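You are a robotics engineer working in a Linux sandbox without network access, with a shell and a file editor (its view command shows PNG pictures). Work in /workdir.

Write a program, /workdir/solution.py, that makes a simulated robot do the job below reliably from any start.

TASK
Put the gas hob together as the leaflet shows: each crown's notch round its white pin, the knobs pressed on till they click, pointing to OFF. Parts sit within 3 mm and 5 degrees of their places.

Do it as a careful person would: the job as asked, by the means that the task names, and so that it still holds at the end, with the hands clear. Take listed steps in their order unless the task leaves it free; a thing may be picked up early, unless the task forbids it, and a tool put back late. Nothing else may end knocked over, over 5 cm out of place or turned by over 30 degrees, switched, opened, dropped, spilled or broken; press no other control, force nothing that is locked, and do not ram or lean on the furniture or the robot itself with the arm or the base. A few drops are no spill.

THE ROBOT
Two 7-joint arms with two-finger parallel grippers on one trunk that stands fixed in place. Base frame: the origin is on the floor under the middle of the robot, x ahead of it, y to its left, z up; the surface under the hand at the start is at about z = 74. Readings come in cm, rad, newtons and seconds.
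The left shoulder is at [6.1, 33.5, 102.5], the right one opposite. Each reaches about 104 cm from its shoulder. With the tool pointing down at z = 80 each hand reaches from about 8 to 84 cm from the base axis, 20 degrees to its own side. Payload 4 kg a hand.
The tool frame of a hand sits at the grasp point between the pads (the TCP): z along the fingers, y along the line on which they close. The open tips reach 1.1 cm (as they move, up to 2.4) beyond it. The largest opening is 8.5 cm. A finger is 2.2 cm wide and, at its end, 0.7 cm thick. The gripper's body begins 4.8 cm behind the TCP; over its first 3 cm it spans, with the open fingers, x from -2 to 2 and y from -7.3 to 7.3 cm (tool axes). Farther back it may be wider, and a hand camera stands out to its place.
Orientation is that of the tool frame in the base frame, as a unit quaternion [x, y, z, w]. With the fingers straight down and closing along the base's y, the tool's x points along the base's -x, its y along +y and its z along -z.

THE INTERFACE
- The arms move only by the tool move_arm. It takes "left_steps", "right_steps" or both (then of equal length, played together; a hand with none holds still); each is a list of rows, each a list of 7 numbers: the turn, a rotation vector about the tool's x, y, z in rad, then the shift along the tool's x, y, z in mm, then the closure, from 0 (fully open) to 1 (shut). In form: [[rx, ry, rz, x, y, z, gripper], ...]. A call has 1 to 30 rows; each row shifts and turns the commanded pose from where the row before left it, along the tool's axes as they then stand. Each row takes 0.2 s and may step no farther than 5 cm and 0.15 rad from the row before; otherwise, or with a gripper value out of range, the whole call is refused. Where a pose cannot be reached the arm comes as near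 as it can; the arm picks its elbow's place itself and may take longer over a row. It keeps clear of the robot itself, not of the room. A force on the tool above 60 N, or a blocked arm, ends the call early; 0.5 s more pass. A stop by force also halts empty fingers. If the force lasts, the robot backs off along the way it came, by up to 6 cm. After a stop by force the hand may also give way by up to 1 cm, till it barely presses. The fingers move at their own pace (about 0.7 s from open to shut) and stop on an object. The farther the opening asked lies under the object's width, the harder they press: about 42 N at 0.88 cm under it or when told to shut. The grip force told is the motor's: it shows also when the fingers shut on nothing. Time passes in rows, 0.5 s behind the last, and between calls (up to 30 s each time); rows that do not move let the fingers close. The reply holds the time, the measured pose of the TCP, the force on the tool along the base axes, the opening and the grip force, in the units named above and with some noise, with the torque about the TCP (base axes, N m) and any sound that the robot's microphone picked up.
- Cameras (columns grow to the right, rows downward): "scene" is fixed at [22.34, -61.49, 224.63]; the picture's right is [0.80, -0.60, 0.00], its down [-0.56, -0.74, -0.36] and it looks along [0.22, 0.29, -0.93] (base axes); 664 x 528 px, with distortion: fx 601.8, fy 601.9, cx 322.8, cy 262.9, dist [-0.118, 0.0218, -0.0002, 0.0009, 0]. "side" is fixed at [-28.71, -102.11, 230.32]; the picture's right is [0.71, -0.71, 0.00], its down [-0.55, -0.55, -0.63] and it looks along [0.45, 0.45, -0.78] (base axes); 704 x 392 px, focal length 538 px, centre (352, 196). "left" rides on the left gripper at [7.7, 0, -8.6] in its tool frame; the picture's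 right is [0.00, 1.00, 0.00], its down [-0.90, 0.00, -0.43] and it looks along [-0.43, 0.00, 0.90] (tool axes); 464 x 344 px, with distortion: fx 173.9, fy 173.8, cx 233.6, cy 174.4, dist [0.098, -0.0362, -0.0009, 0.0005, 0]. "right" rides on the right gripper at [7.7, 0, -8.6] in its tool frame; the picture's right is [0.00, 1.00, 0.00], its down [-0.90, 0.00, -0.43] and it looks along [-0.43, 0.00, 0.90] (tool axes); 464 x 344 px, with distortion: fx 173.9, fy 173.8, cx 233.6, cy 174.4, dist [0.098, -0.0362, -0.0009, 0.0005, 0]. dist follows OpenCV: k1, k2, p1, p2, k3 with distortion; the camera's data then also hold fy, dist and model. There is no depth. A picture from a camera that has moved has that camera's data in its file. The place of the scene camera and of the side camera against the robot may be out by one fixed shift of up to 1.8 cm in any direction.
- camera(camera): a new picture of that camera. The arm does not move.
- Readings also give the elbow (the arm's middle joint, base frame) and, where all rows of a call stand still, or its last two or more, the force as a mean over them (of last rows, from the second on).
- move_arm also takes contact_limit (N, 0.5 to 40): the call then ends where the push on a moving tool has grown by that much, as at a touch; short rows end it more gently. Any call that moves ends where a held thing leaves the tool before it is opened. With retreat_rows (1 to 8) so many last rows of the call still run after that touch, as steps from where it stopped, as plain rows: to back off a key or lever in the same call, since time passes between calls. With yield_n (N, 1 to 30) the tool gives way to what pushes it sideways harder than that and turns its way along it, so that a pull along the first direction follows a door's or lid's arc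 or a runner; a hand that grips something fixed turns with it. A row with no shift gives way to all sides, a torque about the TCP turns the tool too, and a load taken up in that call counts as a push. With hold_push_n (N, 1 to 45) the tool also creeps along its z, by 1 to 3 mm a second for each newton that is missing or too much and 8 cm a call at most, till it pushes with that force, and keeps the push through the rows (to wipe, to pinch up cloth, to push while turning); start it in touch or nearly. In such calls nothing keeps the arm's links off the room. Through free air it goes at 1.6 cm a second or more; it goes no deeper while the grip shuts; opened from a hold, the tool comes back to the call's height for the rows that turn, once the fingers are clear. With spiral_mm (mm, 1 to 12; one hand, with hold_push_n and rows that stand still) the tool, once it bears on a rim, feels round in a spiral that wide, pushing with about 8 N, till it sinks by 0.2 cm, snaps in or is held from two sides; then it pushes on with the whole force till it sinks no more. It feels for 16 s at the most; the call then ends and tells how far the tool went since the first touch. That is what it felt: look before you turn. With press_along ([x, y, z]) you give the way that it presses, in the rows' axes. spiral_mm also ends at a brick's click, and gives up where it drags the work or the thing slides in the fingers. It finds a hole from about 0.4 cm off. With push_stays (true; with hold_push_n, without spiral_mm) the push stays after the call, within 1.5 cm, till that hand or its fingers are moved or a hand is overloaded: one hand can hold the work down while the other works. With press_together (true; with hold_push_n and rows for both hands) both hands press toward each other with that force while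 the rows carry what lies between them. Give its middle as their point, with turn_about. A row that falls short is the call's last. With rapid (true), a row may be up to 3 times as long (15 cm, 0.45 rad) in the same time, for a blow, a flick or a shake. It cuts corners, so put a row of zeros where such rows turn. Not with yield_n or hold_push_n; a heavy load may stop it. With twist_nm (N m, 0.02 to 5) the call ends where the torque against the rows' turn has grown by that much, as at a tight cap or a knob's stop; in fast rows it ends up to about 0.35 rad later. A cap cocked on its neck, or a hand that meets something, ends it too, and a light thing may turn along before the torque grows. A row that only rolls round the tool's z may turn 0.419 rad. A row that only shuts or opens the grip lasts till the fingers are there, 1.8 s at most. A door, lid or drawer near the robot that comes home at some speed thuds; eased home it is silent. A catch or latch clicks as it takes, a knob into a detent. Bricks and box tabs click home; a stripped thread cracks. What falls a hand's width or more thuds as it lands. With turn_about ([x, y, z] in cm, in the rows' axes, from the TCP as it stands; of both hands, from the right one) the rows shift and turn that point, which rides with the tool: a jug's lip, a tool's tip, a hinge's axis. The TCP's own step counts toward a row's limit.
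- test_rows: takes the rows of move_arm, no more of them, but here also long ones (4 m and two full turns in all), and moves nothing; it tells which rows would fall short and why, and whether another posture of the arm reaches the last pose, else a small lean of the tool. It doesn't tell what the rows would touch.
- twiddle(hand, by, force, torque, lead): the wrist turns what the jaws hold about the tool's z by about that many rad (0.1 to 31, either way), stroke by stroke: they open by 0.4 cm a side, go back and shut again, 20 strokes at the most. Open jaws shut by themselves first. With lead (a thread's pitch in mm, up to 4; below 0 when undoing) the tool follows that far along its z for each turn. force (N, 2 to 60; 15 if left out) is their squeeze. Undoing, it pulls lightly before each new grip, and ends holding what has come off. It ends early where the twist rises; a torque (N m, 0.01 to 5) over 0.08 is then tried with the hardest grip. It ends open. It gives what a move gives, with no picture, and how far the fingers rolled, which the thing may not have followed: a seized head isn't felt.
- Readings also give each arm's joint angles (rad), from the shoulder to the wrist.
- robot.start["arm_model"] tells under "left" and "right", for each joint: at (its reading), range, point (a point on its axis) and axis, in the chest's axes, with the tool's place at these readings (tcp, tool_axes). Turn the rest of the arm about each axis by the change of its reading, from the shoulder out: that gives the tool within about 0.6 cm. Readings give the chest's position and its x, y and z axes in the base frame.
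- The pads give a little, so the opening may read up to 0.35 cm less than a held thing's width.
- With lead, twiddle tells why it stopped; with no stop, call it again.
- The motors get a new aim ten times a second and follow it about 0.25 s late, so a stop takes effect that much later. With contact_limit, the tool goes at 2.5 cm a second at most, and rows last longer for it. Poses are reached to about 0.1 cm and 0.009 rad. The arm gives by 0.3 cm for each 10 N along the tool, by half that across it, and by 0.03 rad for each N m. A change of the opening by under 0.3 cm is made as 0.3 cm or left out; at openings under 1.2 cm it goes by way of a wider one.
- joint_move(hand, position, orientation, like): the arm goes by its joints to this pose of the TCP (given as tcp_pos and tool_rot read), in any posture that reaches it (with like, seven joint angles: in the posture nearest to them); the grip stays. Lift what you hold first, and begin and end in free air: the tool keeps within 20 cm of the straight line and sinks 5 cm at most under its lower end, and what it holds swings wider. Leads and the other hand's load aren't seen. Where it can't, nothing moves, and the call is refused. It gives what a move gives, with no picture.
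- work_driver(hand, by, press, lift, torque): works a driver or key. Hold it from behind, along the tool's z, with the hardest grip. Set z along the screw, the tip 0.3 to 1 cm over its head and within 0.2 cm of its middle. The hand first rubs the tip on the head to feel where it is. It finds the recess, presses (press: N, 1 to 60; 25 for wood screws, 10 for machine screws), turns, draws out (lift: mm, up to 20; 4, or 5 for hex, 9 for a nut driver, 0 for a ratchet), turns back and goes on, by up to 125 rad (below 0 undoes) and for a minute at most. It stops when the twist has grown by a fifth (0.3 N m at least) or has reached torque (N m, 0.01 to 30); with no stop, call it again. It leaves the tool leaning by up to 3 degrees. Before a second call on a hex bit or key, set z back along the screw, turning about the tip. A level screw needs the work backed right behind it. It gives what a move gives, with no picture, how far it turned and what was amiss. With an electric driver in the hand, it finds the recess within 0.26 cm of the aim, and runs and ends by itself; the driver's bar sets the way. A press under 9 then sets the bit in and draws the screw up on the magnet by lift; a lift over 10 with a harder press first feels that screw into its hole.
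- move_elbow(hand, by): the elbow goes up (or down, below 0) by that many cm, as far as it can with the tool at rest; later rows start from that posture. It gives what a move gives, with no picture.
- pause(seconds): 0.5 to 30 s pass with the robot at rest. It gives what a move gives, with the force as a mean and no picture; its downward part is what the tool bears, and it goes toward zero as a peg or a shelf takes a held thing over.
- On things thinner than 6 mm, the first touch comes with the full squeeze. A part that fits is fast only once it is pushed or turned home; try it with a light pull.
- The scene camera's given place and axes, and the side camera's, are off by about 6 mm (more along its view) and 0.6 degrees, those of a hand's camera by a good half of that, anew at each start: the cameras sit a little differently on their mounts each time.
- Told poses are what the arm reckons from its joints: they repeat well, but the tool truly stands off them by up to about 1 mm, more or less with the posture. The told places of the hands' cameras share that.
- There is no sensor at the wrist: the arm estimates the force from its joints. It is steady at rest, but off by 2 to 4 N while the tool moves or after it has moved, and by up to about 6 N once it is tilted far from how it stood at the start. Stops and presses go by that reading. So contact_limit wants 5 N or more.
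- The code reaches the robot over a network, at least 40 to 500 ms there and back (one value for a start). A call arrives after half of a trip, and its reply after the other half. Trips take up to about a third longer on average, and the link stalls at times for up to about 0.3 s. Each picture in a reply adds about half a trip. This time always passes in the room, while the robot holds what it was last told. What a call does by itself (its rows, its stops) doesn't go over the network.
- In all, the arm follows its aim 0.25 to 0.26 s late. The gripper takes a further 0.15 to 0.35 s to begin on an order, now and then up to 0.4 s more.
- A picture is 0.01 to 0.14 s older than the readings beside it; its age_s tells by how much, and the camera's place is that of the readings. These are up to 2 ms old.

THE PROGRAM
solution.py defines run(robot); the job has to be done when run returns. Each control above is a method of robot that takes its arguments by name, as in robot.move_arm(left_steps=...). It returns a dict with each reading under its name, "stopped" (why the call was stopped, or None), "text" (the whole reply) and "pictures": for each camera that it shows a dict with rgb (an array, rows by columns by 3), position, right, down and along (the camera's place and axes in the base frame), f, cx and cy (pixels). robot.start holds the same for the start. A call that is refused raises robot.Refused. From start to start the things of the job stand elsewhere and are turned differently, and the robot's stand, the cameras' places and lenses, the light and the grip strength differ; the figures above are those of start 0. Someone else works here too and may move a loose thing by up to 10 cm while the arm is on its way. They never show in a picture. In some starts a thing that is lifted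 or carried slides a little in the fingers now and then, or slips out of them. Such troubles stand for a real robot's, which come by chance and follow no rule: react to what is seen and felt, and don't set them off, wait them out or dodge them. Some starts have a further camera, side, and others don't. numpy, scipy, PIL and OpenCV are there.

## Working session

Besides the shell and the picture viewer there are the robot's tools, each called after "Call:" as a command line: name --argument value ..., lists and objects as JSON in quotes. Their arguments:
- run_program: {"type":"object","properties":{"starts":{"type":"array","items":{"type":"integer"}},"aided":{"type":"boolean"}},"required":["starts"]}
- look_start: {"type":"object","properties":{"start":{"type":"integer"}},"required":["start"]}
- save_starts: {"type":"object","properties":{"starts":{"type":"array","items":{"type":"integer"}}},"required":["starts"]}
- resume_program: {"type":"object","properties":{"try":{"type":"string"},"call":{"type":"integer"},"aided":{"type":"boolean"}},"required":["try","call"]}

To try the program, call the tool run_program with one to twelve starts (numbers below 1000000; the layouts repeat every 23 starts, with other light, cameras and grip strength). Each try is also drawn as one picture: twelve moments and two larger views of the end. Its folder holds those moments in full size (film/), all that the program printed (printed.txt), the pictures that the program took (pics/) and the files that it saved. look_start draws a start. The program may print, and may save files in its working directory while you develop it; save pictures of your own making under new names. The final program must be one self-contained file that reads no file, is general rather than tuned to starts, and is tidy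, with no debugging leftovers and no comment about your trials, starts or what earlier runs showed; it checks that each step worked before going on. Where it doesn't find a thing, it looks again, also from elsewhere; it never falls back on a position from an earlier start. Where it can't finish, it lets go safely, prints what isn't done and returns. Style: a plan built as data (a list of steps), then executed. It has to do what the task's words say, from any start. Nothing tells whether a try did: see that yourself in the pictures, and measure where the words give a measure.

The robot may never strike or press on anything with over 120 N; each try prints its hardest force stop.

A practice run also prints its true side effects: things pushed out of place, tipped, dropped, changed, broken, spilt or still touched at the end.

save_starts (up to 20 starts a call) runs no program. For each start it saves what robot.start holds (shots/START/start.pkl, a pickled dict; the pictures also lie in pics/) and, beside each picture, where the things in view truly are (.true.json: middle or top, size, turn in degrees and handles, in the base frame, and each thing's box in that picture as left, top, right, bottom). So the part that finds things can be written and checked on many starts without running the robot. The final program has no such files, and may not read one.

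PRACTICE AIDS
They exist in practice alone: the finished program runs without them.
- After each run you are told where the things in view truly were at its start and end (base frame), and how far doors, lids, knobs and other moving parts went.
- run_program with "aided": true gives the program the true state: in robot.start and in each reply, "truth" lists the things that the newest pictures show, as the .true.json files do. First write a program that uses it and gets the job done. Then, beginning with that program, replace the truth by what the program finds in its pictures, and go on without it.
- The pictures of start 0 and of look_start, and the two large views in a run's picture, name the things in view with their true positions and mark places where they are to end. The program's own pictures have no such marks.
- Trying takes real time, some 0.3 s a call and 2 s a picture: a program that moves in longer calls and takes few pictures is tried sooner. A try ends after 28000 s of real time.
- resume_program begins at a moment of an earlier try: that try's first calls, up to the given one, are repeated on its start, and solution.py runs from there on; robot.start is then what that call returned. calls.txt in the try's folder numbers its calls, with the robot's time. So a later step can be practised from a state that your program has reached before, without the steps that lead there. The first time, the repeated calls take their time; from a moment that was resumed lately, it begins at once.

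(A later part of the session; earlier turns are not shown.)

```bash
cd /workdir; cat src/b_vision.py
```

```text
# --------------------------------------------------------------------------------------- vision


class View:
    """A picture, its camera's told pose put right by a frame in the room and by an error in its own axes."""

    def __init__(self, picture, frame=np.eye(4), error=np.zeros(6)):
        axes = Rotation.from_matrix(np.transpose([picture[k] for k in ("right", "down", "along")]))
        self.told = frame @ rigid(picture["position"], axes.as_matrix())
        self.pose = self.told @ nudge(error)
        self.focal = np.array([picture["f"], picture.get("fy", picture["f"])])
        self.middle = np.array([picture["cx"], picture["cy"]])
        self.dist = picture.get("dist", np.zeros(5))
        rgb = picture["rgb"].astype(np.float32)
        self.hidden = np.zeros(rgb.shape[:2], np.uint8)
        self.size = np.array(rgb.shape[1::-1])
        self.widest = 1.1 * norm(self.size / 2 / self.focal)
        grey = rgb.mean(2)
        rgb *= 150 / np.median(rgb[grey > np.median(grey)], axis=0)
        grey = rgb.mean(2)
        self.rgb = rgb
        # Each tone rises from the inside of a layer to its outside; steel may go either way.
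        self.tones = {"dark": grey, "light": -grey, "steel": grey,
                      "brass": rgb[..., 2] - rgb[..., 0], "red": rgb[..., 1] - rgb[..., 0]}

    def pixels(self, flat):
        k1, k2, p1, p2, k3 = self.dist
        a, b = flat[..., 0], flat[..., 1]
        r = np.minimum(a * a + b * b, self.widest ** 2)
        gain = 1 + r * (k1 + r * (k2 + r * k3))
        bent = [a * gain + 2 * p1 * a * b + p2 * (r + 2 * a * a), b * gain + p1 * (r + 2 * b * b) + 2 * p2 * a * b]
        return np.stack(bent, -1) * self.focal + self.middle

    def project(self, points):
        return self.pixels(flatten(carry(inv(self.pose), points)))

    def shows(self, pixels, border=3):
        inside = np.all((pixels >= border) & (pixels < self.size - 1 - border), axis=-1)
        index = np.where(inside[..., None], pixels + 0.5, 0).astype(int)
        return inside & (self.hidden[index[..., 1], index[..., 0]] == 0)

    def hide(self, solid, margin=3):
        """Marks what a solid covers in the picture."""
        for piece in solid:
            if carry(inv(self.pose), piece)[:, 2].min() > 0.5:
                hull = cv2.convexHull(np.clip(self.project(piece), -2000, 2000).round().astype(np.int32))
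                cv2.fillConvexPoly(self.hidden, hull, 1)
                cv2.polylines(self.hidden, [hull], True, 1, 2 * margin)

    def sample(self, image, points):
        """The image's values at a 2-D array of points in the room, and where these are in sight."""
        pixels = self.project(points).astype(np.float32)
        return cv2.remap(image, pixels, None, cv2.INTER_LINEAR, borderMode=cv2.BORDER_REPLICATE), self.shows(pixels, 1)


def flatten(points):
    return points[..., :2] / np.maximum(points[..., 2:], 0.5)


def outline(view, solid, to_camera):
    """Points along the visible outline of a solid: in its own axes, in pixels, and their outward normals."""
    fine, focal = 3, view.focal[0]
    pieces = [(piece, flatten(carry(to_camera, piece))) for piece in solid]
    pieces = [(piece, flat) for piece, flat in pieces if np.abs(flat).max() < 1.3 * view.widest]
    if not pieces:
        return np.zeros((0, 3)), np.zeros((0, 2)), np.zeros((0, 2))
    corners = np.concatenate([piece for piece, _ in pieces])
    flat = (np.concatenate([flat for _, flat in pieces]) * focal).astype(np.float32)
    origin = flat.min(0) - 5
    cover = np.zeros(((flat.max(0) + 6 - origin) * fine).astype(int)[::-1], np.uint8)
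    starts, ends, first = [], [], 0
    for piece, _ in pieces:
        hull = first + cv2.convexHull(flat[first:first + len(piece)], returnPoints=False)[:, 0]
        cv2.fillConvexPoly(cover, ((flat[hull] - origin) * fine * 8).round().astype(np.int32), 1, shift=3)
        starts += [*hull]
        ends += [*hull[1:], hull[0]]
        first += len(piece)
    starts, ends = np.array(starts), np.array(ends)
    lengths = norm(flat[ends] - flat[starts], axis=1)
    counts = np.where(lengths > 0.3, np.maximum(1, (lengths / 1.5).round()), 0).astype(int)
    edge = np.repeat(np.arange(len(counts)), counts)
    share = (np.arange(len(edge)) - (np.cumsum(counts) - counts)[edge] + 0.5) / counts[edge]
    starts, ends = starts[edge], ends[edge]
    points = corners[starts] + (corners[ends] - corners[starts]) * share[:, None]
    at = flatten(carry(to_camera, points)) * focal
    along = (flat[ends] - flat[starts]) / lengths[edge, None]

    def covered(out):
        index = ((at + out * along[:, ::-1] * (1, -1) - origin) * fine).round().astype(int)
        return cover[index[:, 1], index[:, 0]] > 0

    pixels = view.pixels(at / focal)
    along_bent = view.pixels((at + along) / focal) - pixels
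    normals = along_bent[:, ::-1] * (1, -1) / norm(along_bent, axis=1, keepdims=True)
    keep = covered(-0.7) & ~covered(0.7) & ~covered(1.5) & ~covered(2.3) & view.shows(pixels)
    return points[keep], pixels[keep], normals[keep]


def seek_edges(view, tone, pixels, normals, reach):
    """The place of the best edge along each normal, and whether there is one."""
    steps = np.arange(-reach - 1, reach + 1.01, 0.25)
    track = pixels[:, None] + normals[:, None] * steps[:, None]
    values = map_coordinates(view.tones[tone], [track[..., 1], track[..., 0]], order=1, mode="nearest")
    rise, steps = values[:, 6:] - values[:, :-6], steps[3:-3]
    rise = np.abs(rise) if tone == "steel" else rise
    best = np.argmax(rise * (1 - 0.3 * (steps / reach) ** 2), axis=1)
    peak = rise[np.arange(len(best)), best]
    weights = np.maximum(rise - 0.6 * peak[:, None], 0) * (np.abs(steps - steps[best, None]) < 1.6)
    offsets = (weights * steps).sum(1) / (weights.sum(1) + 1e-9)
    found = (peak > (5 if tone == "steel" else 9)) & (best > 0) & (best < len(steps) - 1)
    return pixels + normals * offsets[:, None], found


def fit(sights, spreads, reaches):
    """Finds the parameters that lay models' outlines on the pictures' edges.

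    A sight is a view, a model and a function from the parameters to the model's pose in the camera's
    axes. Gives the parameters, the share of the outline that lies on edges, and the outline's length.
    """
    spreads = np.array(spreads, float)
    params, share, length = np.zeros(len(spreads)), 0.0, 0
    for reach in reaches:
        matches, length = [], 0
        for view, model, to_camera in sights:
            for tone, solid in model:
                points, pixels, normals = outline(view, solid, to_camera(params))
                edges, found = seek_edges(view, tone, pixels, normals, reach)
                matches.append((view, to_camera, points[found], edges[found], normals[found]))
                length += len(points)
        if length < 8:
            return params, 0.0, length

        def misses(p):
            return np.concatenate([((view.pixels(flatten(carry(to_camera(p), points))) - edges) * normals).sum(1)
                                   for view, to_camera, points, edges, normals in matches])

        miss = misses(params)
        slopes = np.array([(misses(params + 1e-3 * unit) - miss) * 1e3 for unit in np.eye(len(params))]).T
        step = np.zeros(len(params))
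        for _ in range(5):
            weights = 1 / (1 + ((miss + slopes @ step) / max(0.4, reach / 4)) ** 2)
            step = -np.linalg.solve(slopes.T * weights @ slopes + np.diag(spreads ** -2),
                                    slopes.T * weights @ miss + params / spreads ** 2)
        params = params + step
        share = np.sum(np.abs(miss + slopes @ step) < 0.8) / length
    return params, share, length


FLAT = (2, 2, 1e-4, 1e-5, 1e-5, 0.5)  # the spreads of a thing that lies flat at a known height


def fit_pose(view, model, pose, spreads=FLAT, reaches=(4, 3, 2, 2)):
    """Refines a pose by shifts and turns in its own axes; gives it with the share and length of its outline."""
    to_camera = inv(view.pose) @ pose
    params, share, length = fit([(view, model, lambda p: to_camera @ nudge(p))], spreads, reaches)
    return pose @ nudge(params), share, length


class TopView:
    """A picture laid onto a level square of the room, as seen from straight above."""

    def __init__(self, view, centre, half, cell=0.25):
        self.view, self.cell = view, cell
        axis = np.arange(-half, half, cell)
        self.xy = np.stack(np.meshgrid(centre[0] + axis, centre[1] + axis, indexing="ij"), -1)

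    def layer(self, image, z):
        return self.view.sample(image, np.dstack([self.xy, np.full(self.xy.shape[:2], z)]))

    def darkness(self, z, span):
        """From 0 to 1, how much darker each place is than its surroundings within span."""
        grey, seen = self.layer(self.view.tones["dark"], z)
        around = cv2.morphologyEx(cv2.blur(grey, (3, 3)), cv2.MORPH_CLOSE, np.ones((int(span / self.cell) | 1,) * 2))
        return np.clip((1 - grey / (around + 1) - 0.1) / 0.4, 0, 1) * seen

    def stencil(self, half):
        n = int(half / self.cell)
        return np.mgrid[-n:n + 1, -n:n + 1].astype(np.float32) * self.cell

    def peaks(self, score, least, spacing):
        tops = np.argwhere((score == maximum_filter(score, int(2 * spacing / self.cell) | 1)) & (score > least))
        return sorted(map(tuple, tops), key=lambda at: -score[at])

    def match(self, image, pattern, half, yaws):
        """For each place the best score of a pattern (inside and outside masks of x and y), and its yaw."""
        x, y = self.stencil(half)
        scores = []
        for yaw in yaws:
            inside, outside = pattern(x * np.cos(yaw) + y * np.sin(yaw), y * np.cos(yaw) - x * np.sin(yaw))
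            kernel = inside / inside.sum() - outside / outside.sum()
            scores.append(cv2.filter2D(image, -1, kernel.astype(np.float32), borderType=cv2.BORDER_CONSTANT))
        return np.max(scores, 0), np.array(yaws)[np.argmax(scores, 0)]


def hob_pattern(x, y):
    to_socket = np.min([np.hypot(np.abs(x - bx) - FOOT, np.abs(y - by) - FOOT) for bx, by, _ in BURNERS.values()], 0)
    to_base = np.min([np.hypot(x - bx, y - by) - radius for bx, by, radius in BURNERS.values()], 0)
    return ((to_socket < 1.0) | (np.abs(to_base + 0.2) < 0.6),
            (np.abs(to_socket - 1.8) < 0.4) | (np.abs(to_base - 1.7) < 0.6))


def support_pattern(x, y):
    to_frame = np.abs(np.maximum(np.abs(x), np.abs(y)) - FOOT)
    return to_frame < 0.45, np.abs(to_frame - 1.5) < 0.4


def find_hob(view, centre, half, yaws):
    """The hob's pose as this view has it, or None."""
    z = TABLE_HEIGHT + PLATE_HEIGHT
    top = TopView(view, centre, half, 0.3)
    score, yaw = top.match(top.darkness(z, 9), hob_pattern, 22, yaws)
    for at in top.peaks(score, 0.1, 5)[:3]:
        pose, share, length = fit_pose(view, HOB_MODEL, level(*top.xy[at], z, yaw[at]),
                                       (2, 2, 2, 0.01, 0.01, 0.2), (5, 4, 3, 2, 2))
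        if share > 0.5 and length > 200:
            return pose
    return None


def find_leaflet(view, hob):
    """The pose behind the hob at which the leaflet's drawings match the picture best, and how well."""
    u, v = np.meshgrid(np.linspace(0.02, 0.98, 25), np.linspace(0.02, 0.98, 17))
    ink = sum(dark * ((u > left) & (u < right) & (v > top) & (v < bottom))
              for left, right, top, bottom, dark in LEAFLET_DRAWINGS).ravel()
    ink = (ink - ink.mean()) / ink.std()
    sheet = np.outer(1 - v, LEAFLET_RISE) + np.outer(0.5 - u, (0, LEAFLET_WIDTH, 0))
    grey = cv2.GaussianBlur(view.tones["light"], (0, 0), 2.5)
    best = np.array([28.0, 0.0, 0.0])
    for steps, counts in (((1.5, 1.5, 0.07), (7, 14, 6)), ((0.5, 0.5, 0.02), (3, 3, 3))):
        tries = best + np.array(list(product(*[range(-n, n + 1) for n in counts]))) * steps
        values, _ = view.sample(grey, carry(np.array([hob @ level(x, y, -PLATE_HEIGHT, a) for x, y, a in tries]), sheet))
        match = values @ ink / (values.std(1) + 3) / len(ink)
        best = tries[np.argmax(match)]
    return hob @ level(best[0], best[1], -PLATE_HEIGHT, best[2]), match.max()


def polar(radii, z, count=180):
    a = np.linspace(0, 2 * np.pi, count, endpoint=False)
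    return np.stack([np.c_[r * np.cos(a), r * np.sin(a), np.full(count, z)] for r in radii])


def turned_to_peak(pose, signal, width):
    """The pose turned about its z so that its x points at the middle of a signal's hump."""
    step = 2 * np.pi / len(signal)
    half = int(width / 2 / step)
    near = np.argmax(uniform_filter1d(signal, 2 * half + 1, mode="wrap")) + np.arange(-2 * half, 2 * half + 1)
    hump = signal[near % len(signal)]
    weights = np.clip(hump / (hump.max() + 1e-9) - 0.3, 1e-9, 0.3)
    return pose @ level(0, 0, 0, step * (weights @ near) / weights.sum())


def turned_to_notch(view, kind, pose):
    """The notch is where the rim of a crown's top differs from the face farther in."""
    colours, seen = view.sample(view.rgb, carry(pose, polar(kind.radius - np.array([0.2, 0.33, 0.7, 0.8]), kind.height)))
    rim, face = colours[:2].mean(0), colours[2:].mean(0)
    signal = norm(rim - face, axis=1) / (norm(face, axis=1) + 20) * seen.all(0)
    return turned_to_peak(pose, signal, 0.9 / kind.radius)


def turned_to_mark(view, pose):
    grey, seen = view.sample(view.tones["dark"], carry(pose, polar((0.5, 0.7, 0.9), KNOB.height)))
    return turned_to_peak(pose, ((grey - grey.min()) * seen).mean(0), 0.6)


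@dataclass(eq=False)
class Part:
    kind: Kind
    pose: np.ndarray
    share: float = 1.0

    def solid(self):
        return placed(self.kind.solid, self.pose)


KNOB_BULK = [("dark", lathe([(1.71, 0), (1.6, 1.54), (1.1, 2.87)]))]


def measure(view, kind, pose, spreads=FLAT, slack=0.6):
    """A part of this kind fitted near a pose, with its notch or mark looked for anew."""
    reach = max(3.0, round(slack * view.focal[0] / norm(pose[:3, 3] - view.pose[:3, 3])))
    model = KNOB_BULK if kind is KNOB else kind.model
    pose, share, length = fit_pose(view, model, pose, spreads, (reach, 0.5 * reach + 1, 2, 2))
    if kind is KNOB:
        pose, share, length = fit_pose(view, kind.model, turned_to_mark(view, pose), spreads, (3, 2, 2))
    elif kind.family == "crown":
        pose = turned_to_notch(view, kind, pose)
    whole = 4 * kind.radius * view.focal[0] / norm(pose[:3, 3] - view.pose[:3, 3])
    return Part(kind, pose, share * min(1.0, length / (0.7 * whole)))


def candidates(top, floor):
    """Places where a part may lie on a floor of this height: the kinds it may be, x, y and yaw."""
    view = top.view
    score, yaw = top.match(top.darkness(floor + 1.9, 5), support_pattern, 11, np.arange(0, np.pi / 2, np.pi / 40))
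    for at in top.peaks(score, 0.3, 5):
        yield [SUPPORT], *top.xy[at], yaw[at]

    colours, seen = top.layer(view.rgb, floor + 1.2)
    brass = ((colours[..., 0] - colours[..., 2]) / (colours[..., 0] + 30) > 0.3) & seen
    brassy = cv2.blur(brass.astype(np.float32), (int(4 / top.cell),) * 2) > 0.2

    dark = (top.darkness(floor + 1.2, 10) > 0.55).astype(np.uint8)
    dark = cv2.morphologyEx(dark, cv2.MORPH_CLOSE, np.ones((int(0.9 / top.cell) | 1,) * 2))
    depth = cv2.GaussianBlur(cv2.distanceTransform(dark, cv2.DIST_L2, 5), (0, 0), 0.4 / top.cell) * top.cell
    for at in top.peaks(depth, 1.0, 2):
        if depth[at] < 3.4 and not brassy[at]:
            yield [KNOB, *CAPS.values()], *top.xy[at], 0.0

    x, y = top.stencil(2.8)
    radius = np.hypot(x, y)
    band = ((radius > 1.3) & (radius < 2.7)).astype(np.float32)
    for at in top.peaks(cv2.filter2D(brass.astype(np.float32), -1, band / band.sum()), 0.45, 2.5):
        yield list(CROWNS.values()), *top.xy[at], 0.0

    grey, seen = top.layer(view.tones["dark"], floor + BEZEL.height)
    slope = cv2.Sobel(grey, -1, 0, 1) + 1j * cv2.Sobel(grey, -1, 1, 0)
    doubled = slope ** 2 / (np.abs(slope) ** 2 + 20 ** 2) * seen  # an edge's way, whichever side is brighter
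    spokes = (x + 1j * y) ** 2 / (radius ** 2 + 1e-6)
    rims = []
    for rim in (0.85, BEZEL.radius):
        band = np.abs(radius - rim) < 0.2
        rims.append(sum(cv2.filter2D(part(doubled).astype(np.float32), -1, part(spokes) * band / np.float32(band.sum()))
                        for part in (np.real, np.imag)))
    bright = cv2.blur(grey, (int(2.5 / top.cell),) * 2) > 0.55 * cv2.blur(grey, (int(7 / top.cell),) * 2)
    score = np.sqrt(np.clip(rims[0], 0, 1) * np.clip(rims[1], 0, 1)) * bright
    for at in top.peaks(score * ~brassy, 0.25, 2)[:12]:
        yield [BEZEL], *top.xy[at], 0.0


def find_parts(view, centre, half, floor, allowed):
    """The parts that lie flat on a floor in a square about the centre, at places where allowed(x, y) holds."""
    found = []
    for kinds, x, y, yaw in candidates(TopView(view, centre, half), floor):
        if allowed(x, y):
            found.append(max((measure(view, kind, level(x, y, floor, yaw)) for kind in kinds), key=lambda p: p.share))
    parts = []
    for part in sorted(found, key=lambda p: -p.share):
        if part.share > 0.55 and all(apart(part.pose, other.pose) > 3.2 for other in parts):
            parts.append(part)
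    return parts


def calibrate(views, hob):
    """From views taken with the hand turned differently: its camera's error, the hob's pose and the fit's share."""
    def sight(view):
        return view, HOB_MODEL, lambda p: inv(view.told @ nudge(p[:6])) @ hob @ nudge(p[6:])

    spreads = (0.6, 0.6, 0.6, 0.01, 0.01, 0.01, 1, 1, 0.1, 0.001, 0.001, 0.03)
    params, share, _ = fit([sight(view) for view in views], spreads, (10, 8, 5, 3, 2, 2))
    return params[:6], hob @ nudge(params[6:]), share
```

```bash
cd /workdir; cat src/c_motion.py
```

```text
# --------------------------------------------------------------------------------------- motion


class Trouble(Exception):
    """Something did not go as it should."""


class Slipped(Trouble):
    """A held part has left the fingers."""


def cloud(solid, step):
    """Points on a solid's edges and across it, about a step apart."""
    points = []
    for piece in solid:
        shares = np.linspace(0, 1, int(norm(np.ptp(piece, axis=0)) / step) + 2)[:, None, None, None]
        between = (piece[:, None] * shares + piece * (1 - shares)).reshape(-1, 3)
        points += [piece, between[np.unique((between / step).round(), axis=0, return_index=True)[1]]]
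    return np.concatenate(points)


@cache
def hand_points(opening):
    fingers = finger_solid(opening)
    return np.concatenate([cloud(fingers[:4], 0.6), cloud(fingers[4:], 1.5), cloud(PALM_SOLID, 3.0)])


class Ground:
    """A map of how high things stand on a floor about the hob."""

    CELL, HALF = 0.2, 90

    def __init__(self, hob, solid, floor):
        self.corner = hob[:2, 3] - self.HALF
        heights = np.full((round(2 * self.HALF / self.CELL),) * 2, floor, np.float32)
        for piece in sorted(solid, key=lambda piece: piece[:, 2].max()):
            if piece[:, 2].max() > floor:
                corners = ((piece[:, :2] - self.corner)[:, ::-1] / self.CELL * 8).round().astype(np.int32)
                cv2.fillConvexPoly(heights, cv2.convexHull(corners), piece[:, 2].max(), shift=3)
        self.widened = {0: heights}

    def height(self, points, margin):
        """The greatest height within a margin of each point."""
        if margin not in self.widened:
            disc = cv2.getStructuringElement(cv2.MORPH_ELLIPSE, (2 * round(margin / self.CELL) + 1,) * 2)
            self.widened[margin] = cv2.dilate(self.widened[0], disc)
        index = np.clip((points[..., :2] - self.corner) / self.CELL + 0.5, 0, len(self.widened[0]) - 1).astype(int)
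        return self.widened[margin][index[..., 0], index[..., 1]]

    def gap(self, points, margin):
        return (points[..., 2] - self.height(points, margin)).min(-1)

    def crowding(self, points):
        """For each set of points a cost that grows as things stand nearer, and is endless where they touch."""
        return sum(np.where(self.gap(points, margin) < -0.2, cost, 0.0)
                   for margin, cost in ((0, np.inf), (0.2, 3.0), (0.4, 1.0), (0.8, 0.3), (1.4, 0.1)))


class Arm:
    UPPER, FORE, HAND = 42.1, 31.4, 30.95
    STILL = [0.0] * 6

    def __init__(self, robot, side):
        self.robot, self.side, self.sign = robot, side, 1 if side == "left" else -1
        chest = rigid(robot.start["chest position"], np.transpose(robot.start["chest axes"]))
        self.shoulder = carry(chest, np.array(robot.start["arm_model"][side]["point"]))[1]
        self.rest = tool_pose(self.shoulder + (16, 24.5 * self.sign, 1.5), 0.0)
        self.read(robot.start)
        self.camera_frame, self.camera_error = np.eye(4), np.zeros(6)
        self.closure = 0.0
        self.held = None  # the part between the fingers, its pose in tool axes
        self.hold = None
        self.clicked = False

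    def read(self, reply):
        self.reply = reply
        rotation = Rotation.from_quat(reply[f"{self.side}_tool_rot"]).as_matrix()
        self.pose = rigid(reply[f"{self.side}_tcp_pos"], rotation)
        self.opening = reply[f"{self.side}_opening"]
        self.roll = reply[f"{self.side}_joint angles"][6]

    def solid(self):
        return placed(finger_solid(np.clip(self.opening, 0, OPEN)) + PALM_SOLID, self.pose)

    def look(self):
        view = View(self.robot.camera(camera=self.side)["pictures"][self.side], self.camera_frame, self.camera_error)
        if self.camera_error.any():
            self.pose = view.told @ inv(CAMERA_MOUNT)
        view.hide(self.solid(), 3 if self.camera_error.any() else 10)
        return view

    def wrist(self, poses):
        return poses[..., :3, 3] - self.HAND * poses[..., :3, 2] - self.shoulder

    def azimuth(self, poses):
        wrist = self.wrist(poses)
        return np.arctan2(wrist[..., 1], wrist[..., 0])

    def strain(self, poses):
        """For each tool pose a cost that grows towards the joints' limits, and is endless out of reach."""
        wrist = self.wrist(poses)
        span, azimuth = norm(wrist, axis=-1), self.azimuth(poses)
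        at_wrist = (span ** 2 + self.FORE ** 2 - self.UPPER ** 2) / (2 * span * self.FORE)
        slope = np.arcsin(wrist[..., 2] / span) - np.arccos(np.clip(at_wrist, -1, 1))
        forearm = np.stack([np.cos(slope) * np.cos(azimuth), np.cos(slope) * np.sin(azimuth), np.sin(slope)], -1)
        bend = np.arccos(np.clip((forearm * poses[..., :3, 2]).sum(-1), -1, 1))
        turn = np.abs(wrap(yaw_of(poses) - azimuth))
        cost = (0.05 * turn ** 2 + np.maximum(turn - 2.2, 0) + 0.1 * np.maximum(span - 68, 0)
                + 2 * np.maximum(0.3 - bend, 0) + 2 * np.maximum(bend - 1.7, 0))
        return np.where((span < 72) & (span > 27) & (bend < 1.87) & (turn < 2.5), cost, np.inf)

    def figures(self, pose, turn=0.0):
        """A pose as the wrist's x and y, the TCP's z, yaw, lean and roll; the yaw lies near the azimuth plus turn."""
        yaw, pitch, roll = Rotation.from_matrix((pose @ FLIP)[:3, :3]).as_euler("ZYX")
        near = self.azimuth(pose) + turn
        return np.array([*self.wrist(pose)[:2], pose[2, 3], near + wrap(yaw - near), -pitch, roll])

    def between(self, start, goal, shares):
        """Poses on the way on which the wrist goes straight and the hand turns within its range."""
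        figures = start + np.outer(shares, goal - start)
        poses = np.array([tool_pose((0, 0, z), *angles) for _, _, z, *angles in figures])
        poses[:, :2, 3] = figures[:, :2] - self.wrist(poses)[:, :2]
        return poses

    def here(self):
        return self.figures(self.pose, -self.sign * self.roll)

    def leg(self, start, goal, pace):
        """Rows from start to goal of at most pace each, easing in and out."""
        shares = np.linspace(0, 1, 21)
        steps = self.differences(self.between(start, goal, shares))
        effort = np.cumsum([0, *np.maximum(norm(steps[:, 3:], axis=1) / 10 / pace, norm(steps[:, :3], axis=1) / 0.13)])
        count = int(effort[-1]) + (3 if effort[-1] > 1 else 1)
        if count > 28:
            return self.leg(start, (start + goal) / 2, pace) + self.leg((start + goal) / 2, goal, pace)
        speeds = np.minimum(3, np.minimum(np.arange(count), np.arange(count)[::-1]) + 1)
        marks = np.interp(np.cumsum(speeds) / speeds.sum() * effort[-1], effort + 1e-9 * shares, shares)
        return [self.differences(self.between(start, goal, [0, *marks[:-1], 1])).tolist()]

    @staticmethod
    def differences(poses):
        steps = inv(poses[:-1]) @ poses[1:]
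        return np.c_[Rotation.from_matrix(steps[:, :3, :3]).as_rotvec(), 10 * steps[:, :3, 3]]

    def send(self, rows, **options):
        steps = [[*row, self.closure] for row in rows]
        self.read(self.robot.move_arm(**{f"{self.side}_steps": steps}, **options))
        self.clicked |= any(sound in str(self.reply.get("heard")) for sound in ("snap", "click"))
        if self.held and self.closure == 1 and self.opening < self.hold.width - 0.45 or "left the tool" in self.reply["text"]:
            raise Slipped(f"the {self.held.kind.name} has slipped out of the fingers")
        return self.reply["stopped"]

    def follow(self, stations, pace):
        """Goes through free air by stations given as figures, and checks that the hand has come to the last."""
        calls = [[]]
        for start, goal in zip([self.here(), *stations], stations):
            if np.abs(goal - start).max() > 1e-4:
                for rows in self.leg(start, goal, pace):
                    if len(calls[-1]) + len(rows) > 28:
                        calls.append([])
                    calls[-1] += rows
        calls[-1] += [self.STILL]
        for rows in calls:
            if self.send(rows):
                raise Trouble(f"the {self.side} hand was stopped on its way")
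            if "out of reach" in self.reply["text"]:
                raise Trouble(f"the {self.side} hand can't go that way")
        miss = np.abs(self.here() - stations[-1])
        if miss[2] > 1.5 or miss[:2].max() > 2.5 or miss[3:].max() > 0.1:
            raise Trouble(f"the {self.side} hand fell short")

    def move(self, goal, pace=2.0):
        """A short straight move through free air."""
        self.follow([self.figures(goal, self.here()[3] - self.azimuth(self.pose))], pace)

    def travel(self, goal, ground, hub):
        """Rises, crosses no higher than the ground demands, and comes straight down to the goal."""
        points = np.concatenate([hand_points(round(min(self.opening, OPEN))), hand_points(0)])
        if self.held:
            points = np.concatenate([points, cloud(self.held.solid(), 1.5)])
        start, end = self.here(), self.figures(goal)
        routes = [[start, end]]
        for share in (0.25, 0.5, 0.75):
            _, _, z, *angles = middle = start + share * (end - start)
            x, y = self.between(middle, middle, [0])[0, :2, 3]
            drawn_in = tool_pose((min(x, hub), y, z), *angles)
            routes.append([start, self.figures(drawn_in, middle[3] - self.azimuth(drawn_in)), end])

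        def least_height(route):
            poses = np.concatenate([self.between(a, b, np.linspace(0, 1, 25)) for a, b in zip(route, route[1:])])
            return (poses[:, 2, 3] - ground.gap(carry(poses, points), 1.6)).max() + 1.2

        height, route = min(((least_height(route), route) for route in routes), key=lambda r: r[0] + len(r[1]))
        above = [np.array([*station[:2], max(station[2], height), *station[3:]]) for station in route]
        self.follow([*above, end], 3.0 if self.held else 4.5)

    def set_opening(self, opening):
        self.closure = float(np.clip(1 - opening / OPEN, 0, 1))
        self.send([self.STILL])

    def lower(self, goal, limit):
        """Lines up over a goal and goes straight down to it, slowly at the end; tells whether a touch ended that."""
        if np.abs(self.pose - goal)[:2].max() > 0.3 or np.abs(self.pose - goal)[:3, :3].max() > 0.03:
            self.move(raised(goal, self.pose[2, 3] - goal[2, 3]))
        height = self.pose[2, 3] - goal[2, 3]
        slow = min(height, 0.9)
        heights = [height, *np.linspace(height, slow, int((height - slow) / 0.5) + 2), *np.linspace(slow, 0, 6)[1:]]
        rows = self.differences(np.array([self.pose, *[raised(goal, height) for height in heights]]))
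        return bool(self.send(rows.tolist(), contact_limit=limit))

    def press(self, force):
        """Pushes slowly straight down till the push has grown by a force."""
        self.send([[0, 0, 0, *(-2 * self.pose[2, :3])]] * 22, contact_limit=force)
```

```bash
cd /workdir; cat src/d_job.py
```

```text
# ---------------------------------------------------------------------------------------- holds


@dataclass(eq=False)
class Hold:
    """A way to have a part between the fingers."""
    tool: np.ndarray  # the tool's pose in the part's axes
    width: float
    slack: float  # how much wider the fingers stand before and after
    cost: float
    final: bool  # whether the part can be seated in this hold


def holds_at(point, yaws, width, slack, final=True, cost=0.0):
    """Holds whose pads reach down to a point, at each of some yaws and at many leans."""
    holds = []
    for yaw, lean in product(yaws, np.radians([0, 10, 20, 30, 40, 50, -10, -20])):
        tips = level(*point, yaw) @ tool_pose((PAD * np.sin(lean), 0, PAD * abs(np.sin(lean))), 0, lean)
        tool = tips @ level(0, 0, -tip_reach(width))
        holds.append(Hold(tool, width, slack, cost + 4 * lean ** 2 + 0.5 * abs(lean), final))
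    return holds


@cache
def holds_of(kind):
    width = 2 * kind.radius
    if kind.family == "crown":
        return holds_at((0, 0, 0.3), np.radians([*range(-45, 46, 15), *range(135, 226, 15)]), width, 1.2)
    if kind.family == "cap":
        return holds_at((0, 0, 0.4), [0], width, 1.2)
    if kind is BEZEL:
        return holds_at((0, 0, 0.2), [0], width, 1.2)
    if kind is SUPPORT:
        return holds_at((3, 0, 3.5), [0, np.pi], 0.64, 1.4)
    return (holds_at((0, 0, 1.68), [0, np.pi], 1.2, 1.4)
            + holds_at((0, 0, 0.25), np.radians(range(0, 360, 30)), width, 1.2, final=False, cost=0.3))


def best_tools(arm, kind, pose, ground):
    """For each hold of a kind: what it costs an arm at a part in this pose, and the best tool pose for it."""
    holds = holds_of(kind)
    turns = np.array([level(0, 0, 0, yaw) for yaw in np.arange(0, 2 * np.pi - 0.01, kind.period or np.pi / 12)])
    tools = pose @ turns @ np.array([hold.tool for hold in holds])[:, None]
    costs = arm.strain(tools) + arm.strain(raised(tools, 8))
    for hold, tool, cost in zip(holds, tools, costs):
        usable = np.isfinite(cost)
        points = np.concatenate([hand_points(hold.width), hand_points(hold.width + hold.slack)])
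        cost[usable] += ground.crowding(carry(tool[usable], points))
    return costs.min(1), tools[np.arange(len(holds)), costs.argmin(1)]


@dataclass
class Transfer:
    cost: float
    arm: Arm
    hold: Hold
    pick: np.ndarray  # the tool's poses
    put: np.ndarray
    final: bool

    @property
    def goal(self):
        return self.put @ inv(self.hold.tool)


def best_transfer(kind, picks, puts, final):
    """The cheapest way for one of the arms, given best_tools for each arm at both ends."""
    holds = holds_of(kind)
    own = np.array([hold.cost if hold.final or not final else np.inf for hold in holds])
    transfers = []
    for arm in picks:
        costs = picks[arm][0] + puts[arm][0] + own
        best = np.argmin(costs)
        transfers.append(Transfer(costs[best], arm, holds[best], picks[arm][1][best], puts[arm][1][best], final))
    return min(transfers, key=lambda transfer: transfer.cost)


# ----------------------------------------------------------------------------------------- plan


@dataclass(frozen=True)
class Step:
    kind: Kind
    place: str
    seat: tuple  # x, y, z and yaw in the hob's axes
    push: float = 0.0  # the force with which it is pressed home till it clicks

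    def __str__(self):
        return f"{self.kind.name} on the {self.place}"


PLAN = [
    *[Step(CROWNS[size], f"{size} burner", (x, y, 0.6, np.pi)) for size, (x, y, _) in BURNERS.items()],
    *[Step(CAPS[size], f"{size} burner", (x, y, 1.66, 0.0)) for size, (x, y, _) in BURNERS.items()],
    *[Step(SUPPORT, f"{size} burner", (x, y, 0.0, 0.0)) for size, (x, y, _) in BURNERS.items()],
    *[Step(BEZEL, f"{name} spindle", (x, y, 0.0, 0.0)) for name, (x, y) in SPINDLES.items()],
    *[Step(KNOB, f"{name} spindle", (x, y, 0.95, 0.0), push=40.0) for name, (x, y) in SPINDLES.items()],
]


# ------------------------------------------------------------------------------------------ job


class Job:
    def __init__(self, robot):
        self.robot = robot
        self.arms = [Arm(robot, side) for side in ("left", "right")]
        self.hob = self.leaflet = None
        self.scene_errors = {}
        self.loose = []
        self.seated = {}

    # What stands where

    def seat(self, step):
        return self.hob @ level(*step.seat)

    def table(self):
        return self.hob[2, 3] - PLATE_HEIGHT

    def ground(self, without=None, floor=0.0):
        solid = placed(HOB_SOLID, self.hob) + placed(LEAFLET_SOLID, self.leaflet)
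        for part in [*self.loose, *self.seated.values()]:
            if part is not without:
                solid += part.solid()
        return Ground(self.hob, solid, self.table() + floor)

    def on_hob(self, x, y, margin=0.0):
        return np.all(np.abs(carry(inv(self.hob), np.array([[x, y, 0]]))[0, :2]) < np.array(PLATE) + margin)

    def on_table(self, x, y, margin=0.0):
        u, v, _ = carry(inv(self.hob), np.array([[x, y, 0]]))[0]
        inside = all(low + margin < value < high - margin for value, (low, high) in zip((u, v), WORKTOP))
        return inside and not self.on_hob(x, y, margin)

    def on_plate(self, x, y):
        """Whether a place on the hob is off the burners and off the seated parts."""
        u, v, _ = carry(inv(self.hob), np.array([[x, y, 0]]))[0]
        taken = [*BURNERS.values(), *[(*step.seat[:2], 1.5) for step in self.seated]]
        return self.on_hob(x, y) and all(np.hypot(u - a, v - b) > radius + 1 for a, b, radius in taken)

    def take_in(self, view, centre, half):
        """Brings the list of loose parts up to date with what a view shows about a centre."""
        view.hide(placed(LEAFLET_SOLID, self.leaflet))
        found = find_parts(view, centre, half, self.table(), self.on_table)
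        if self.on_hob(*centre, half):
            found += find_parts(view, self.hob[:2, 3], 22, self.hob[2, 3], self.on_plate)
        found = [part for part in found if sum(step.kind is part.kind for step in self.seated) < part.kind.count]

        def gone(part):
            corners = np.concatenate(part.solid())
            in_sight = view.shows(view.project(corners)).all() and np.abs(corners[:, :2] - centre).max() < half
            return in_sight or any(apart(part.pose, other.pose) < 3 for other in found)

        self.loose = [part for part in self.loose if not gone(part)] + found
        return found

    def park(self, *arms):
        for arm in arms:
            if apart(arm.pose, arm.rest) > 3:
                self.travel(arm, arm.rest)

    def travel(self, arm, goal):
        if goal is not arm.rest:
            self.park(*[other for other in self.arms if other is not arm])
        arm.travel(goal, self.ground(floor=SUPPORT.height), self.hob[0, 3])

    def vantage(self, point, arms, distance=17.0, yaws=np.radians(range(-180, 180, 15))):
        """The arm and the tool pose from which a hand's camera looks best down on a point."""
        leans, yaws = [grid.ravel() for grid in np.meshgrid((0.25, 0.4, 0.55, 0.7, 0.85), yaws)]
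        camera_to_point = distance * np.array([-0.25, 0, 0.97])
        ground = self.ground(floor=SUPPORT.height)
        options = []
        for arm in arms:
            back = level(*-(CAMERA_MOUNT[:3, 3] + camera_to_point))
            tools = np.array([tool_pose(point, yaw, lean) @ back for yaw, lean in zip(yaws, leans)])
            tools[:, 2, 3] += np.maximum(1.2 - ground.gap(carry(tools, hand_points(OPEN)), 1.6), 0)
            costs = (arm.strain(tools) + 3 * leans ** 2 + 0.1 * (tools[:, 2, 3] - point[2])
                     + 0.003 * norm(tools[:, :2, 3] - arm.pose[:2, 3], axis=1) + 0.4 * (apart(arm.pose, arm.rest) < 3))
            options.append((costs.min(), arm, tools[costs.argmin()]))
        cost, arm, tool = min(options, key=lambda option: option[0])
        if not np.isfinite(cost):
            raise Trouble("no hand can look at that place")
        return arm, tool

    def look_at(self, point, arms=None, **options):
        arm, tool = self.vantage(point, arms or self.arms, **options)
        arm.closure = 0.0
        self.travel(arm, tool)
        return arm.look()

    def fixed_view(self, name):
        view = View(self.robot.camera(camera=name)["pictures"][name], self.scene_errors.get(name, np.eye(4)))
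        for arm in self.arms:
            view.hide(arm.solid())
        return view

    def set_up(self):
        """Finds the hob and the leaflet, and puts the cameras right by the hob."""
        for arm in self.arms:
            arm.follow([arm.figures(arm.rest)], 4.5)
        view = self.fixed_view("scene")
        self.hob = seen = find_hob(view, (65, 0), 55, np.radians(range(-180, 180, 5)))
        if seen is None:
            raise Trouble("the hob is not in sight")
        self.hob = level(*seen[:2, 3], TABLE_HEIGHT + PLATE_HEIGHT, yaw_of(seen))
        view.pose = self.hob @ inv(seen) @ view.pose
        self.leaflet, _ = find_leaflet(view, self.hob)
        leaflet_on_hob = inv(self.hob) @ self.leaflet
        hobs = [self.calibrate(arm) for arm in self.arms]
        self.hob = level(*np.mean([hob[:3, 3] for hob in hobs], axis=0), yaw_of(hobs[0] + hobs[1]))
        self.leaflet = self.hob @ leaflet_on_hob
        self.scene_errors["scene"] = self.hob @ inv(seen)
        view.pose = self.scene_errors["scene"] @ view.told
        self.take_in(view, self.hob[:2, 3], 70)

    def calibrate(self, arm):
        """Looks at the hob with the hand turned four ways; gives the hob's pose as this arm has it."""
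        towards = arm.shoulder[:2] - self.hob[:2, 3]
        azimuth = np.arctan2(*-towards[::-1])
        views, shifts = [], []
        for turn, lean, back in ((1.6, 0.0, 9), (0.0, 0.05, 12), (0.0, 0.5, 3), (-1.6, 0.0, 9)):
            place = self.hob[:2, 3] + back * towards / norm(towards)
            self.travel(arm, tool_pose((*place, self.hob[2, 3] + 11), azimuth + turn * arm.sign, lean))
            views.append(arm.look())
            shifts.append((arm.pose @ CAMERA_MOUNT - views[-1].told)[:3, 3])
        rough = find_hob(views[2], self.hob[:2, 3], 27, yaw_of(self.hob) + np.array([-0.04, 0, 0.04]))
        start = self.hob if rough is None else level(*rough[:2, 3], self.hob[2, 3], yaw_of(rough))
        arm.camera_error, hob, share = calibrate(views, start)
        if share < 0.6:
            raise Trouble(f"the {arm.side} hand's camera does not show the hob as it should")
        arm.camera_frame = rigid(np.mean(shifts, axis=0))
        return arm.camera_frame @ hob

    # Finding a part

    def locate(self, kind):
        """A loose part of this kind, measured from right above."""
        for _ in range(8):
            known = [part for part in self.loose if part.kind is kind]
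            if not known:
                self.search(kind)
                continue
            guess = max(known, key=lambda part: part.pose[1, 3])
            point = guess.pose[:3, 3] + (0, 0, kind.height)
            view = self.look_at(point, distance=20.0 if kind is SUPPORT else 16.0)
            self.loose.remove(guess)
            for part in self.take_in(view, point[:2], 16):
                if part.kind is kind and apart(part.pose, guess.pose) < 3:
                    return part
        raise Trouble(f"no {kind.name} is to be found")

    def search(self, kind):
        self.park(*self.arms)
        self.take_in(self.fixed_view("scene"), self.hob[:2, 3], 70)

    # Moving a part

    def choose(self, part, step):
        """The next transfer of a part: to its seat if that goes well, else to a free spot from which it does."""
        kind, ground = part.kind, self.ground(without=part)

        def at(pose):
            return {arm: best_tools(arm, kind, pose, ground) for arm in self.arms}

        picks, puts = at(part.pose), at(self.seat(step))
        best = best_transfer(kind, picks, puts, True)
        least = best.cost - 2.0
        if least > 1.0:
            for spot, yaw in product(self.free_spots(kind, ground), np.arange(0, kind.period or 0.1, np.pi / 4)):
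                there = at(level(*spot, yaw))
                first = best_transfer(kind, picks, there, False)
                cost = first.cost + best_transfer(kind, there, puts, True).cost
                if cost < least:
                    best, least = first, cost
        if not np.isfinite(best.cost):
            raise Trouble(f"the {kind.name} can't be gripped where it lies")
        return best

    def free_spots(self, kind, ground):
        """A few places on the table or the plate, near the robot and well apart, with room for a part and fingers."""
        room = 1.42 * kind.radius + 0.6 if kind is SUPPORT else kind.radius + 1.8
        grid = carry(self.hob, np.array(list(product(np.arange(-16, 12, 1.0), np.arange(-50, 51, 1.0), [0]))))
        grid[:, 2] = ground.height(grid, 0)
        grid = grid[ground.height(grid, room) < grid[:, 2] + 0.05]
        free = [spot for spot in grid if spot[2] < self.hob[2, 3] + 0.05
                and (self.on_table(*spot[:2], room) or self.on_hob(*spot[:2], -room))]
        spots = []
        for spot in sorted(free, key=lambda spot: np.hypot(spot[0], 0.7 * spot[1])):
            if len(spots) < 7 and all(norm(spot - other) > 9 for other in spots):
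                spots.append(spot)
        return spots

    def headroom(self, tool, opening):
        """How far above a pose the hand, opened or not, is clear of everything that may lie about."""
        points = np.concatenate([hand_points(opening), hand_points(OPEN)])
        return max(0.8 - self.ground(floor=SUPPORT.height).gap(carry(tool, points), 0.8), 1.0)

    def pick(self, part, transfer):
        arm, hold, kind = transfer.arm, transfer.hold, part.kind
        arm.closure, arm.hold = 0.0, hold
        self.travel(arm, raised(transfer.pick, self.headroom(transfer.pick, hold.width)))
        view = arm.look()
        pose, share, _ = fit_pose(view, kind.model, part.pose, (0.3, 0.3, 0.02, 1e-4, 1e-4, 0.03), (6, 4, 2, 2))
        if share < 0.4 or apart(pose, part.pose) > 0.5:
            self.take_in(view, part.pose[:2, 3], 16)
            raise Trouble(f"the {kind.name} is no longer where it was")
        grasp = rigid(pose[:3, 3] - part.pose[:3, 3]) @ transfer.pick
        arm.set_opening(hold.width + hold.slack)
        if arm.lower(grasp, 8.0) and arm.pose[2, 3] > grasp[2, 3] + 0.25:
            raise Trouble(f"the fingers met something beside the {kind.name}")
        arm.set_opening(0)
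        if abs(arm.opening + 0.05 - hold.width) > 0.35:
            raise Trouble(f"the fingers did not close on the {kind.name} as they should")
        in_hand = inv(arm.pose) @ grasp @ inv(hold.tool)
        in_hand[1, 3] = 0.0
        arm.held = Part(kind, in_hand)
        self.loose.remove(part)

    def regard(self, arm):
        """Measures the held part in the fingers; gives the hob's pose as the same picture has it."""
        view = arm.look()
        kind = arm.held.kind
        to_camera = inv(view.pose) @ arm.pose
        params, share, length = fit([(view, kind.model, lambda p: to_camera @ nudge(p) @ arm.held.pose)],
                                    (0.3, 0.05, 0.2, 0.005, 0.05, 0.01), (8, 5, 3, 2, 2))
        arm.held.share = share
        if kind.family != "cap":
            arm.held.pose = nudge(params) @ arm.held.pose
        view.hide(placed(arm.held.solid(), arm.pose))
        for part in self.seated.values():
            view.hide(part.solid())
        hob, share, length = fit_pose(view, HOB_MODEL, self.hob, (0.1, 0.1, 0.03, 1e-4, 1e-4, 0.002), (3, 2, 2))
        return hob if share > 0.5 else self.hob

    def seat_part(self, arm, goal, step):
        """Brings the held part over its seat, lowers it in by touch, and presses it home if it has to click."""
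        kind, on_hob = step.kind, inv(self.hob) @ goal
        self.travel(arm, raised(goal @ inv(arm.held.pose), kind.entry + 0.7))
        arm.clicked = False
        for _ in range(2):
            tool = self.regard(arm) @ on_hob @ inv(arm.held.pose)
            arm.lower(raised(tool, -0.3), 6.0)
            if arm.pose[2, 3] < tool[2, 3] + 0.3:
                break
            arm.move(raised(tool, kind.entry + 0.7))
        else:
            raise Trouble(f"the {kind.name} does not go down into its seat")
        if step.push and not arm.clicked:
            arm.press(step.push)
            if not arm.clicked:
                raise Trouble(f"the {kind.name} has not clicked")
        return self.let_go(arm)

    def set_down(self, arm, goal):
        tool = goal @ inv(arm.held.pose)
        self.travel(arm, raised(tool, 1.5))
        arm.lower(raised(tool, -0.8), 6.0)
        return self.let_go(arm)

    def let_go(self, arm):
        """Opens the fingers a little and rises clear; gives the part that they held."""
        part = arm.held and Part(arm.held.kind, arm.pose @ arm.held.pose)
        if part:
            self.loose.append(part)
        arm.held = None
        arm.set_opening(arm.hold.width + arm.hold.slack)
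        arm.move(raised(arm.pose, self.headroom(arm.pose, arm.hold.width)))
        return part

    def put_aside(self, arm):
        """Sets the held part down on the free spot that is easiest to reach."""
        kind, ground = arm.held.kind, self.ground()
        goals = np.array([level(*spot, yaw) for spot in self.free_spots(kind, ground) for yaw in np.radians(range(0, 360, 15))])
        tools = goals @ inv(arm.held.pose)
        costs = (arm.strain(tools) + arm.strain(raised(tools, 8)) + 0.02 * norm(tools[:, :2, 3] - arm.pose[:2, 3], axis=1)
                 + ground.crowding(carry(tools, hand_points(arm.hold.width + arm.hold.slack))))
        self.set_down(arm, goals[costs.argmin()])

    def recover(self, arm, slipped):
        if arm.held and not slipped:
            try:
                return self.put_aside(arm)
            except Slipped:
                pass
        if arm.closure > 0:
            part = self.let_go(arm)
            if part:
                x, y = part.pose[:2, 3]
                part.pose = level(x, y, self.hob[2, 3] if self.on_hob(x, y) else self.table())

    def inspect(self, step, arm):
        seat = self.seat(step)
        view = self.look_at(seat[:3, 3] + (0, 0, step.kind.height), [arm], distance=20.0 if step.kind is SUPPORT else 16.0)
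        return measure(view, step.kind, seat, (0.3, 0.3, 0.1, 0.03, 0.03, 0.1))

    def do(self, step):
        for _ in range(8):
            try:
                part = self.locate(step.kind)
                transfer = self.choose(part, step)
                self.pick(part, transfer)
                if not transfer.final:
                    self.set_down(transfer.arm, transfer.goal)
                    continue
                part = self.seat_part(transfer.arm, transfer.goal, step)
                self.inspect(step, transfer.arm)
                self.loose.remove(part)
                self.seated[step] = Part(step.kind, self.seat(step))
                return
            except Trouble as trouble:
                print(f"{step}: {trouble}")
                for arm in self.arms:
                    self.recover(arm, isinstance(trouble, Slipped))
        raise Trouble(f"the {step} could not be done")


def run(robot):
    job = Job(robot)
    try:
        job.set_up()
        for step in PLAN:
            job.do(step)
    except Trouble as trouble:
        print(f"Stopped: {trouble}.")
    job.park(*job.arms)
```

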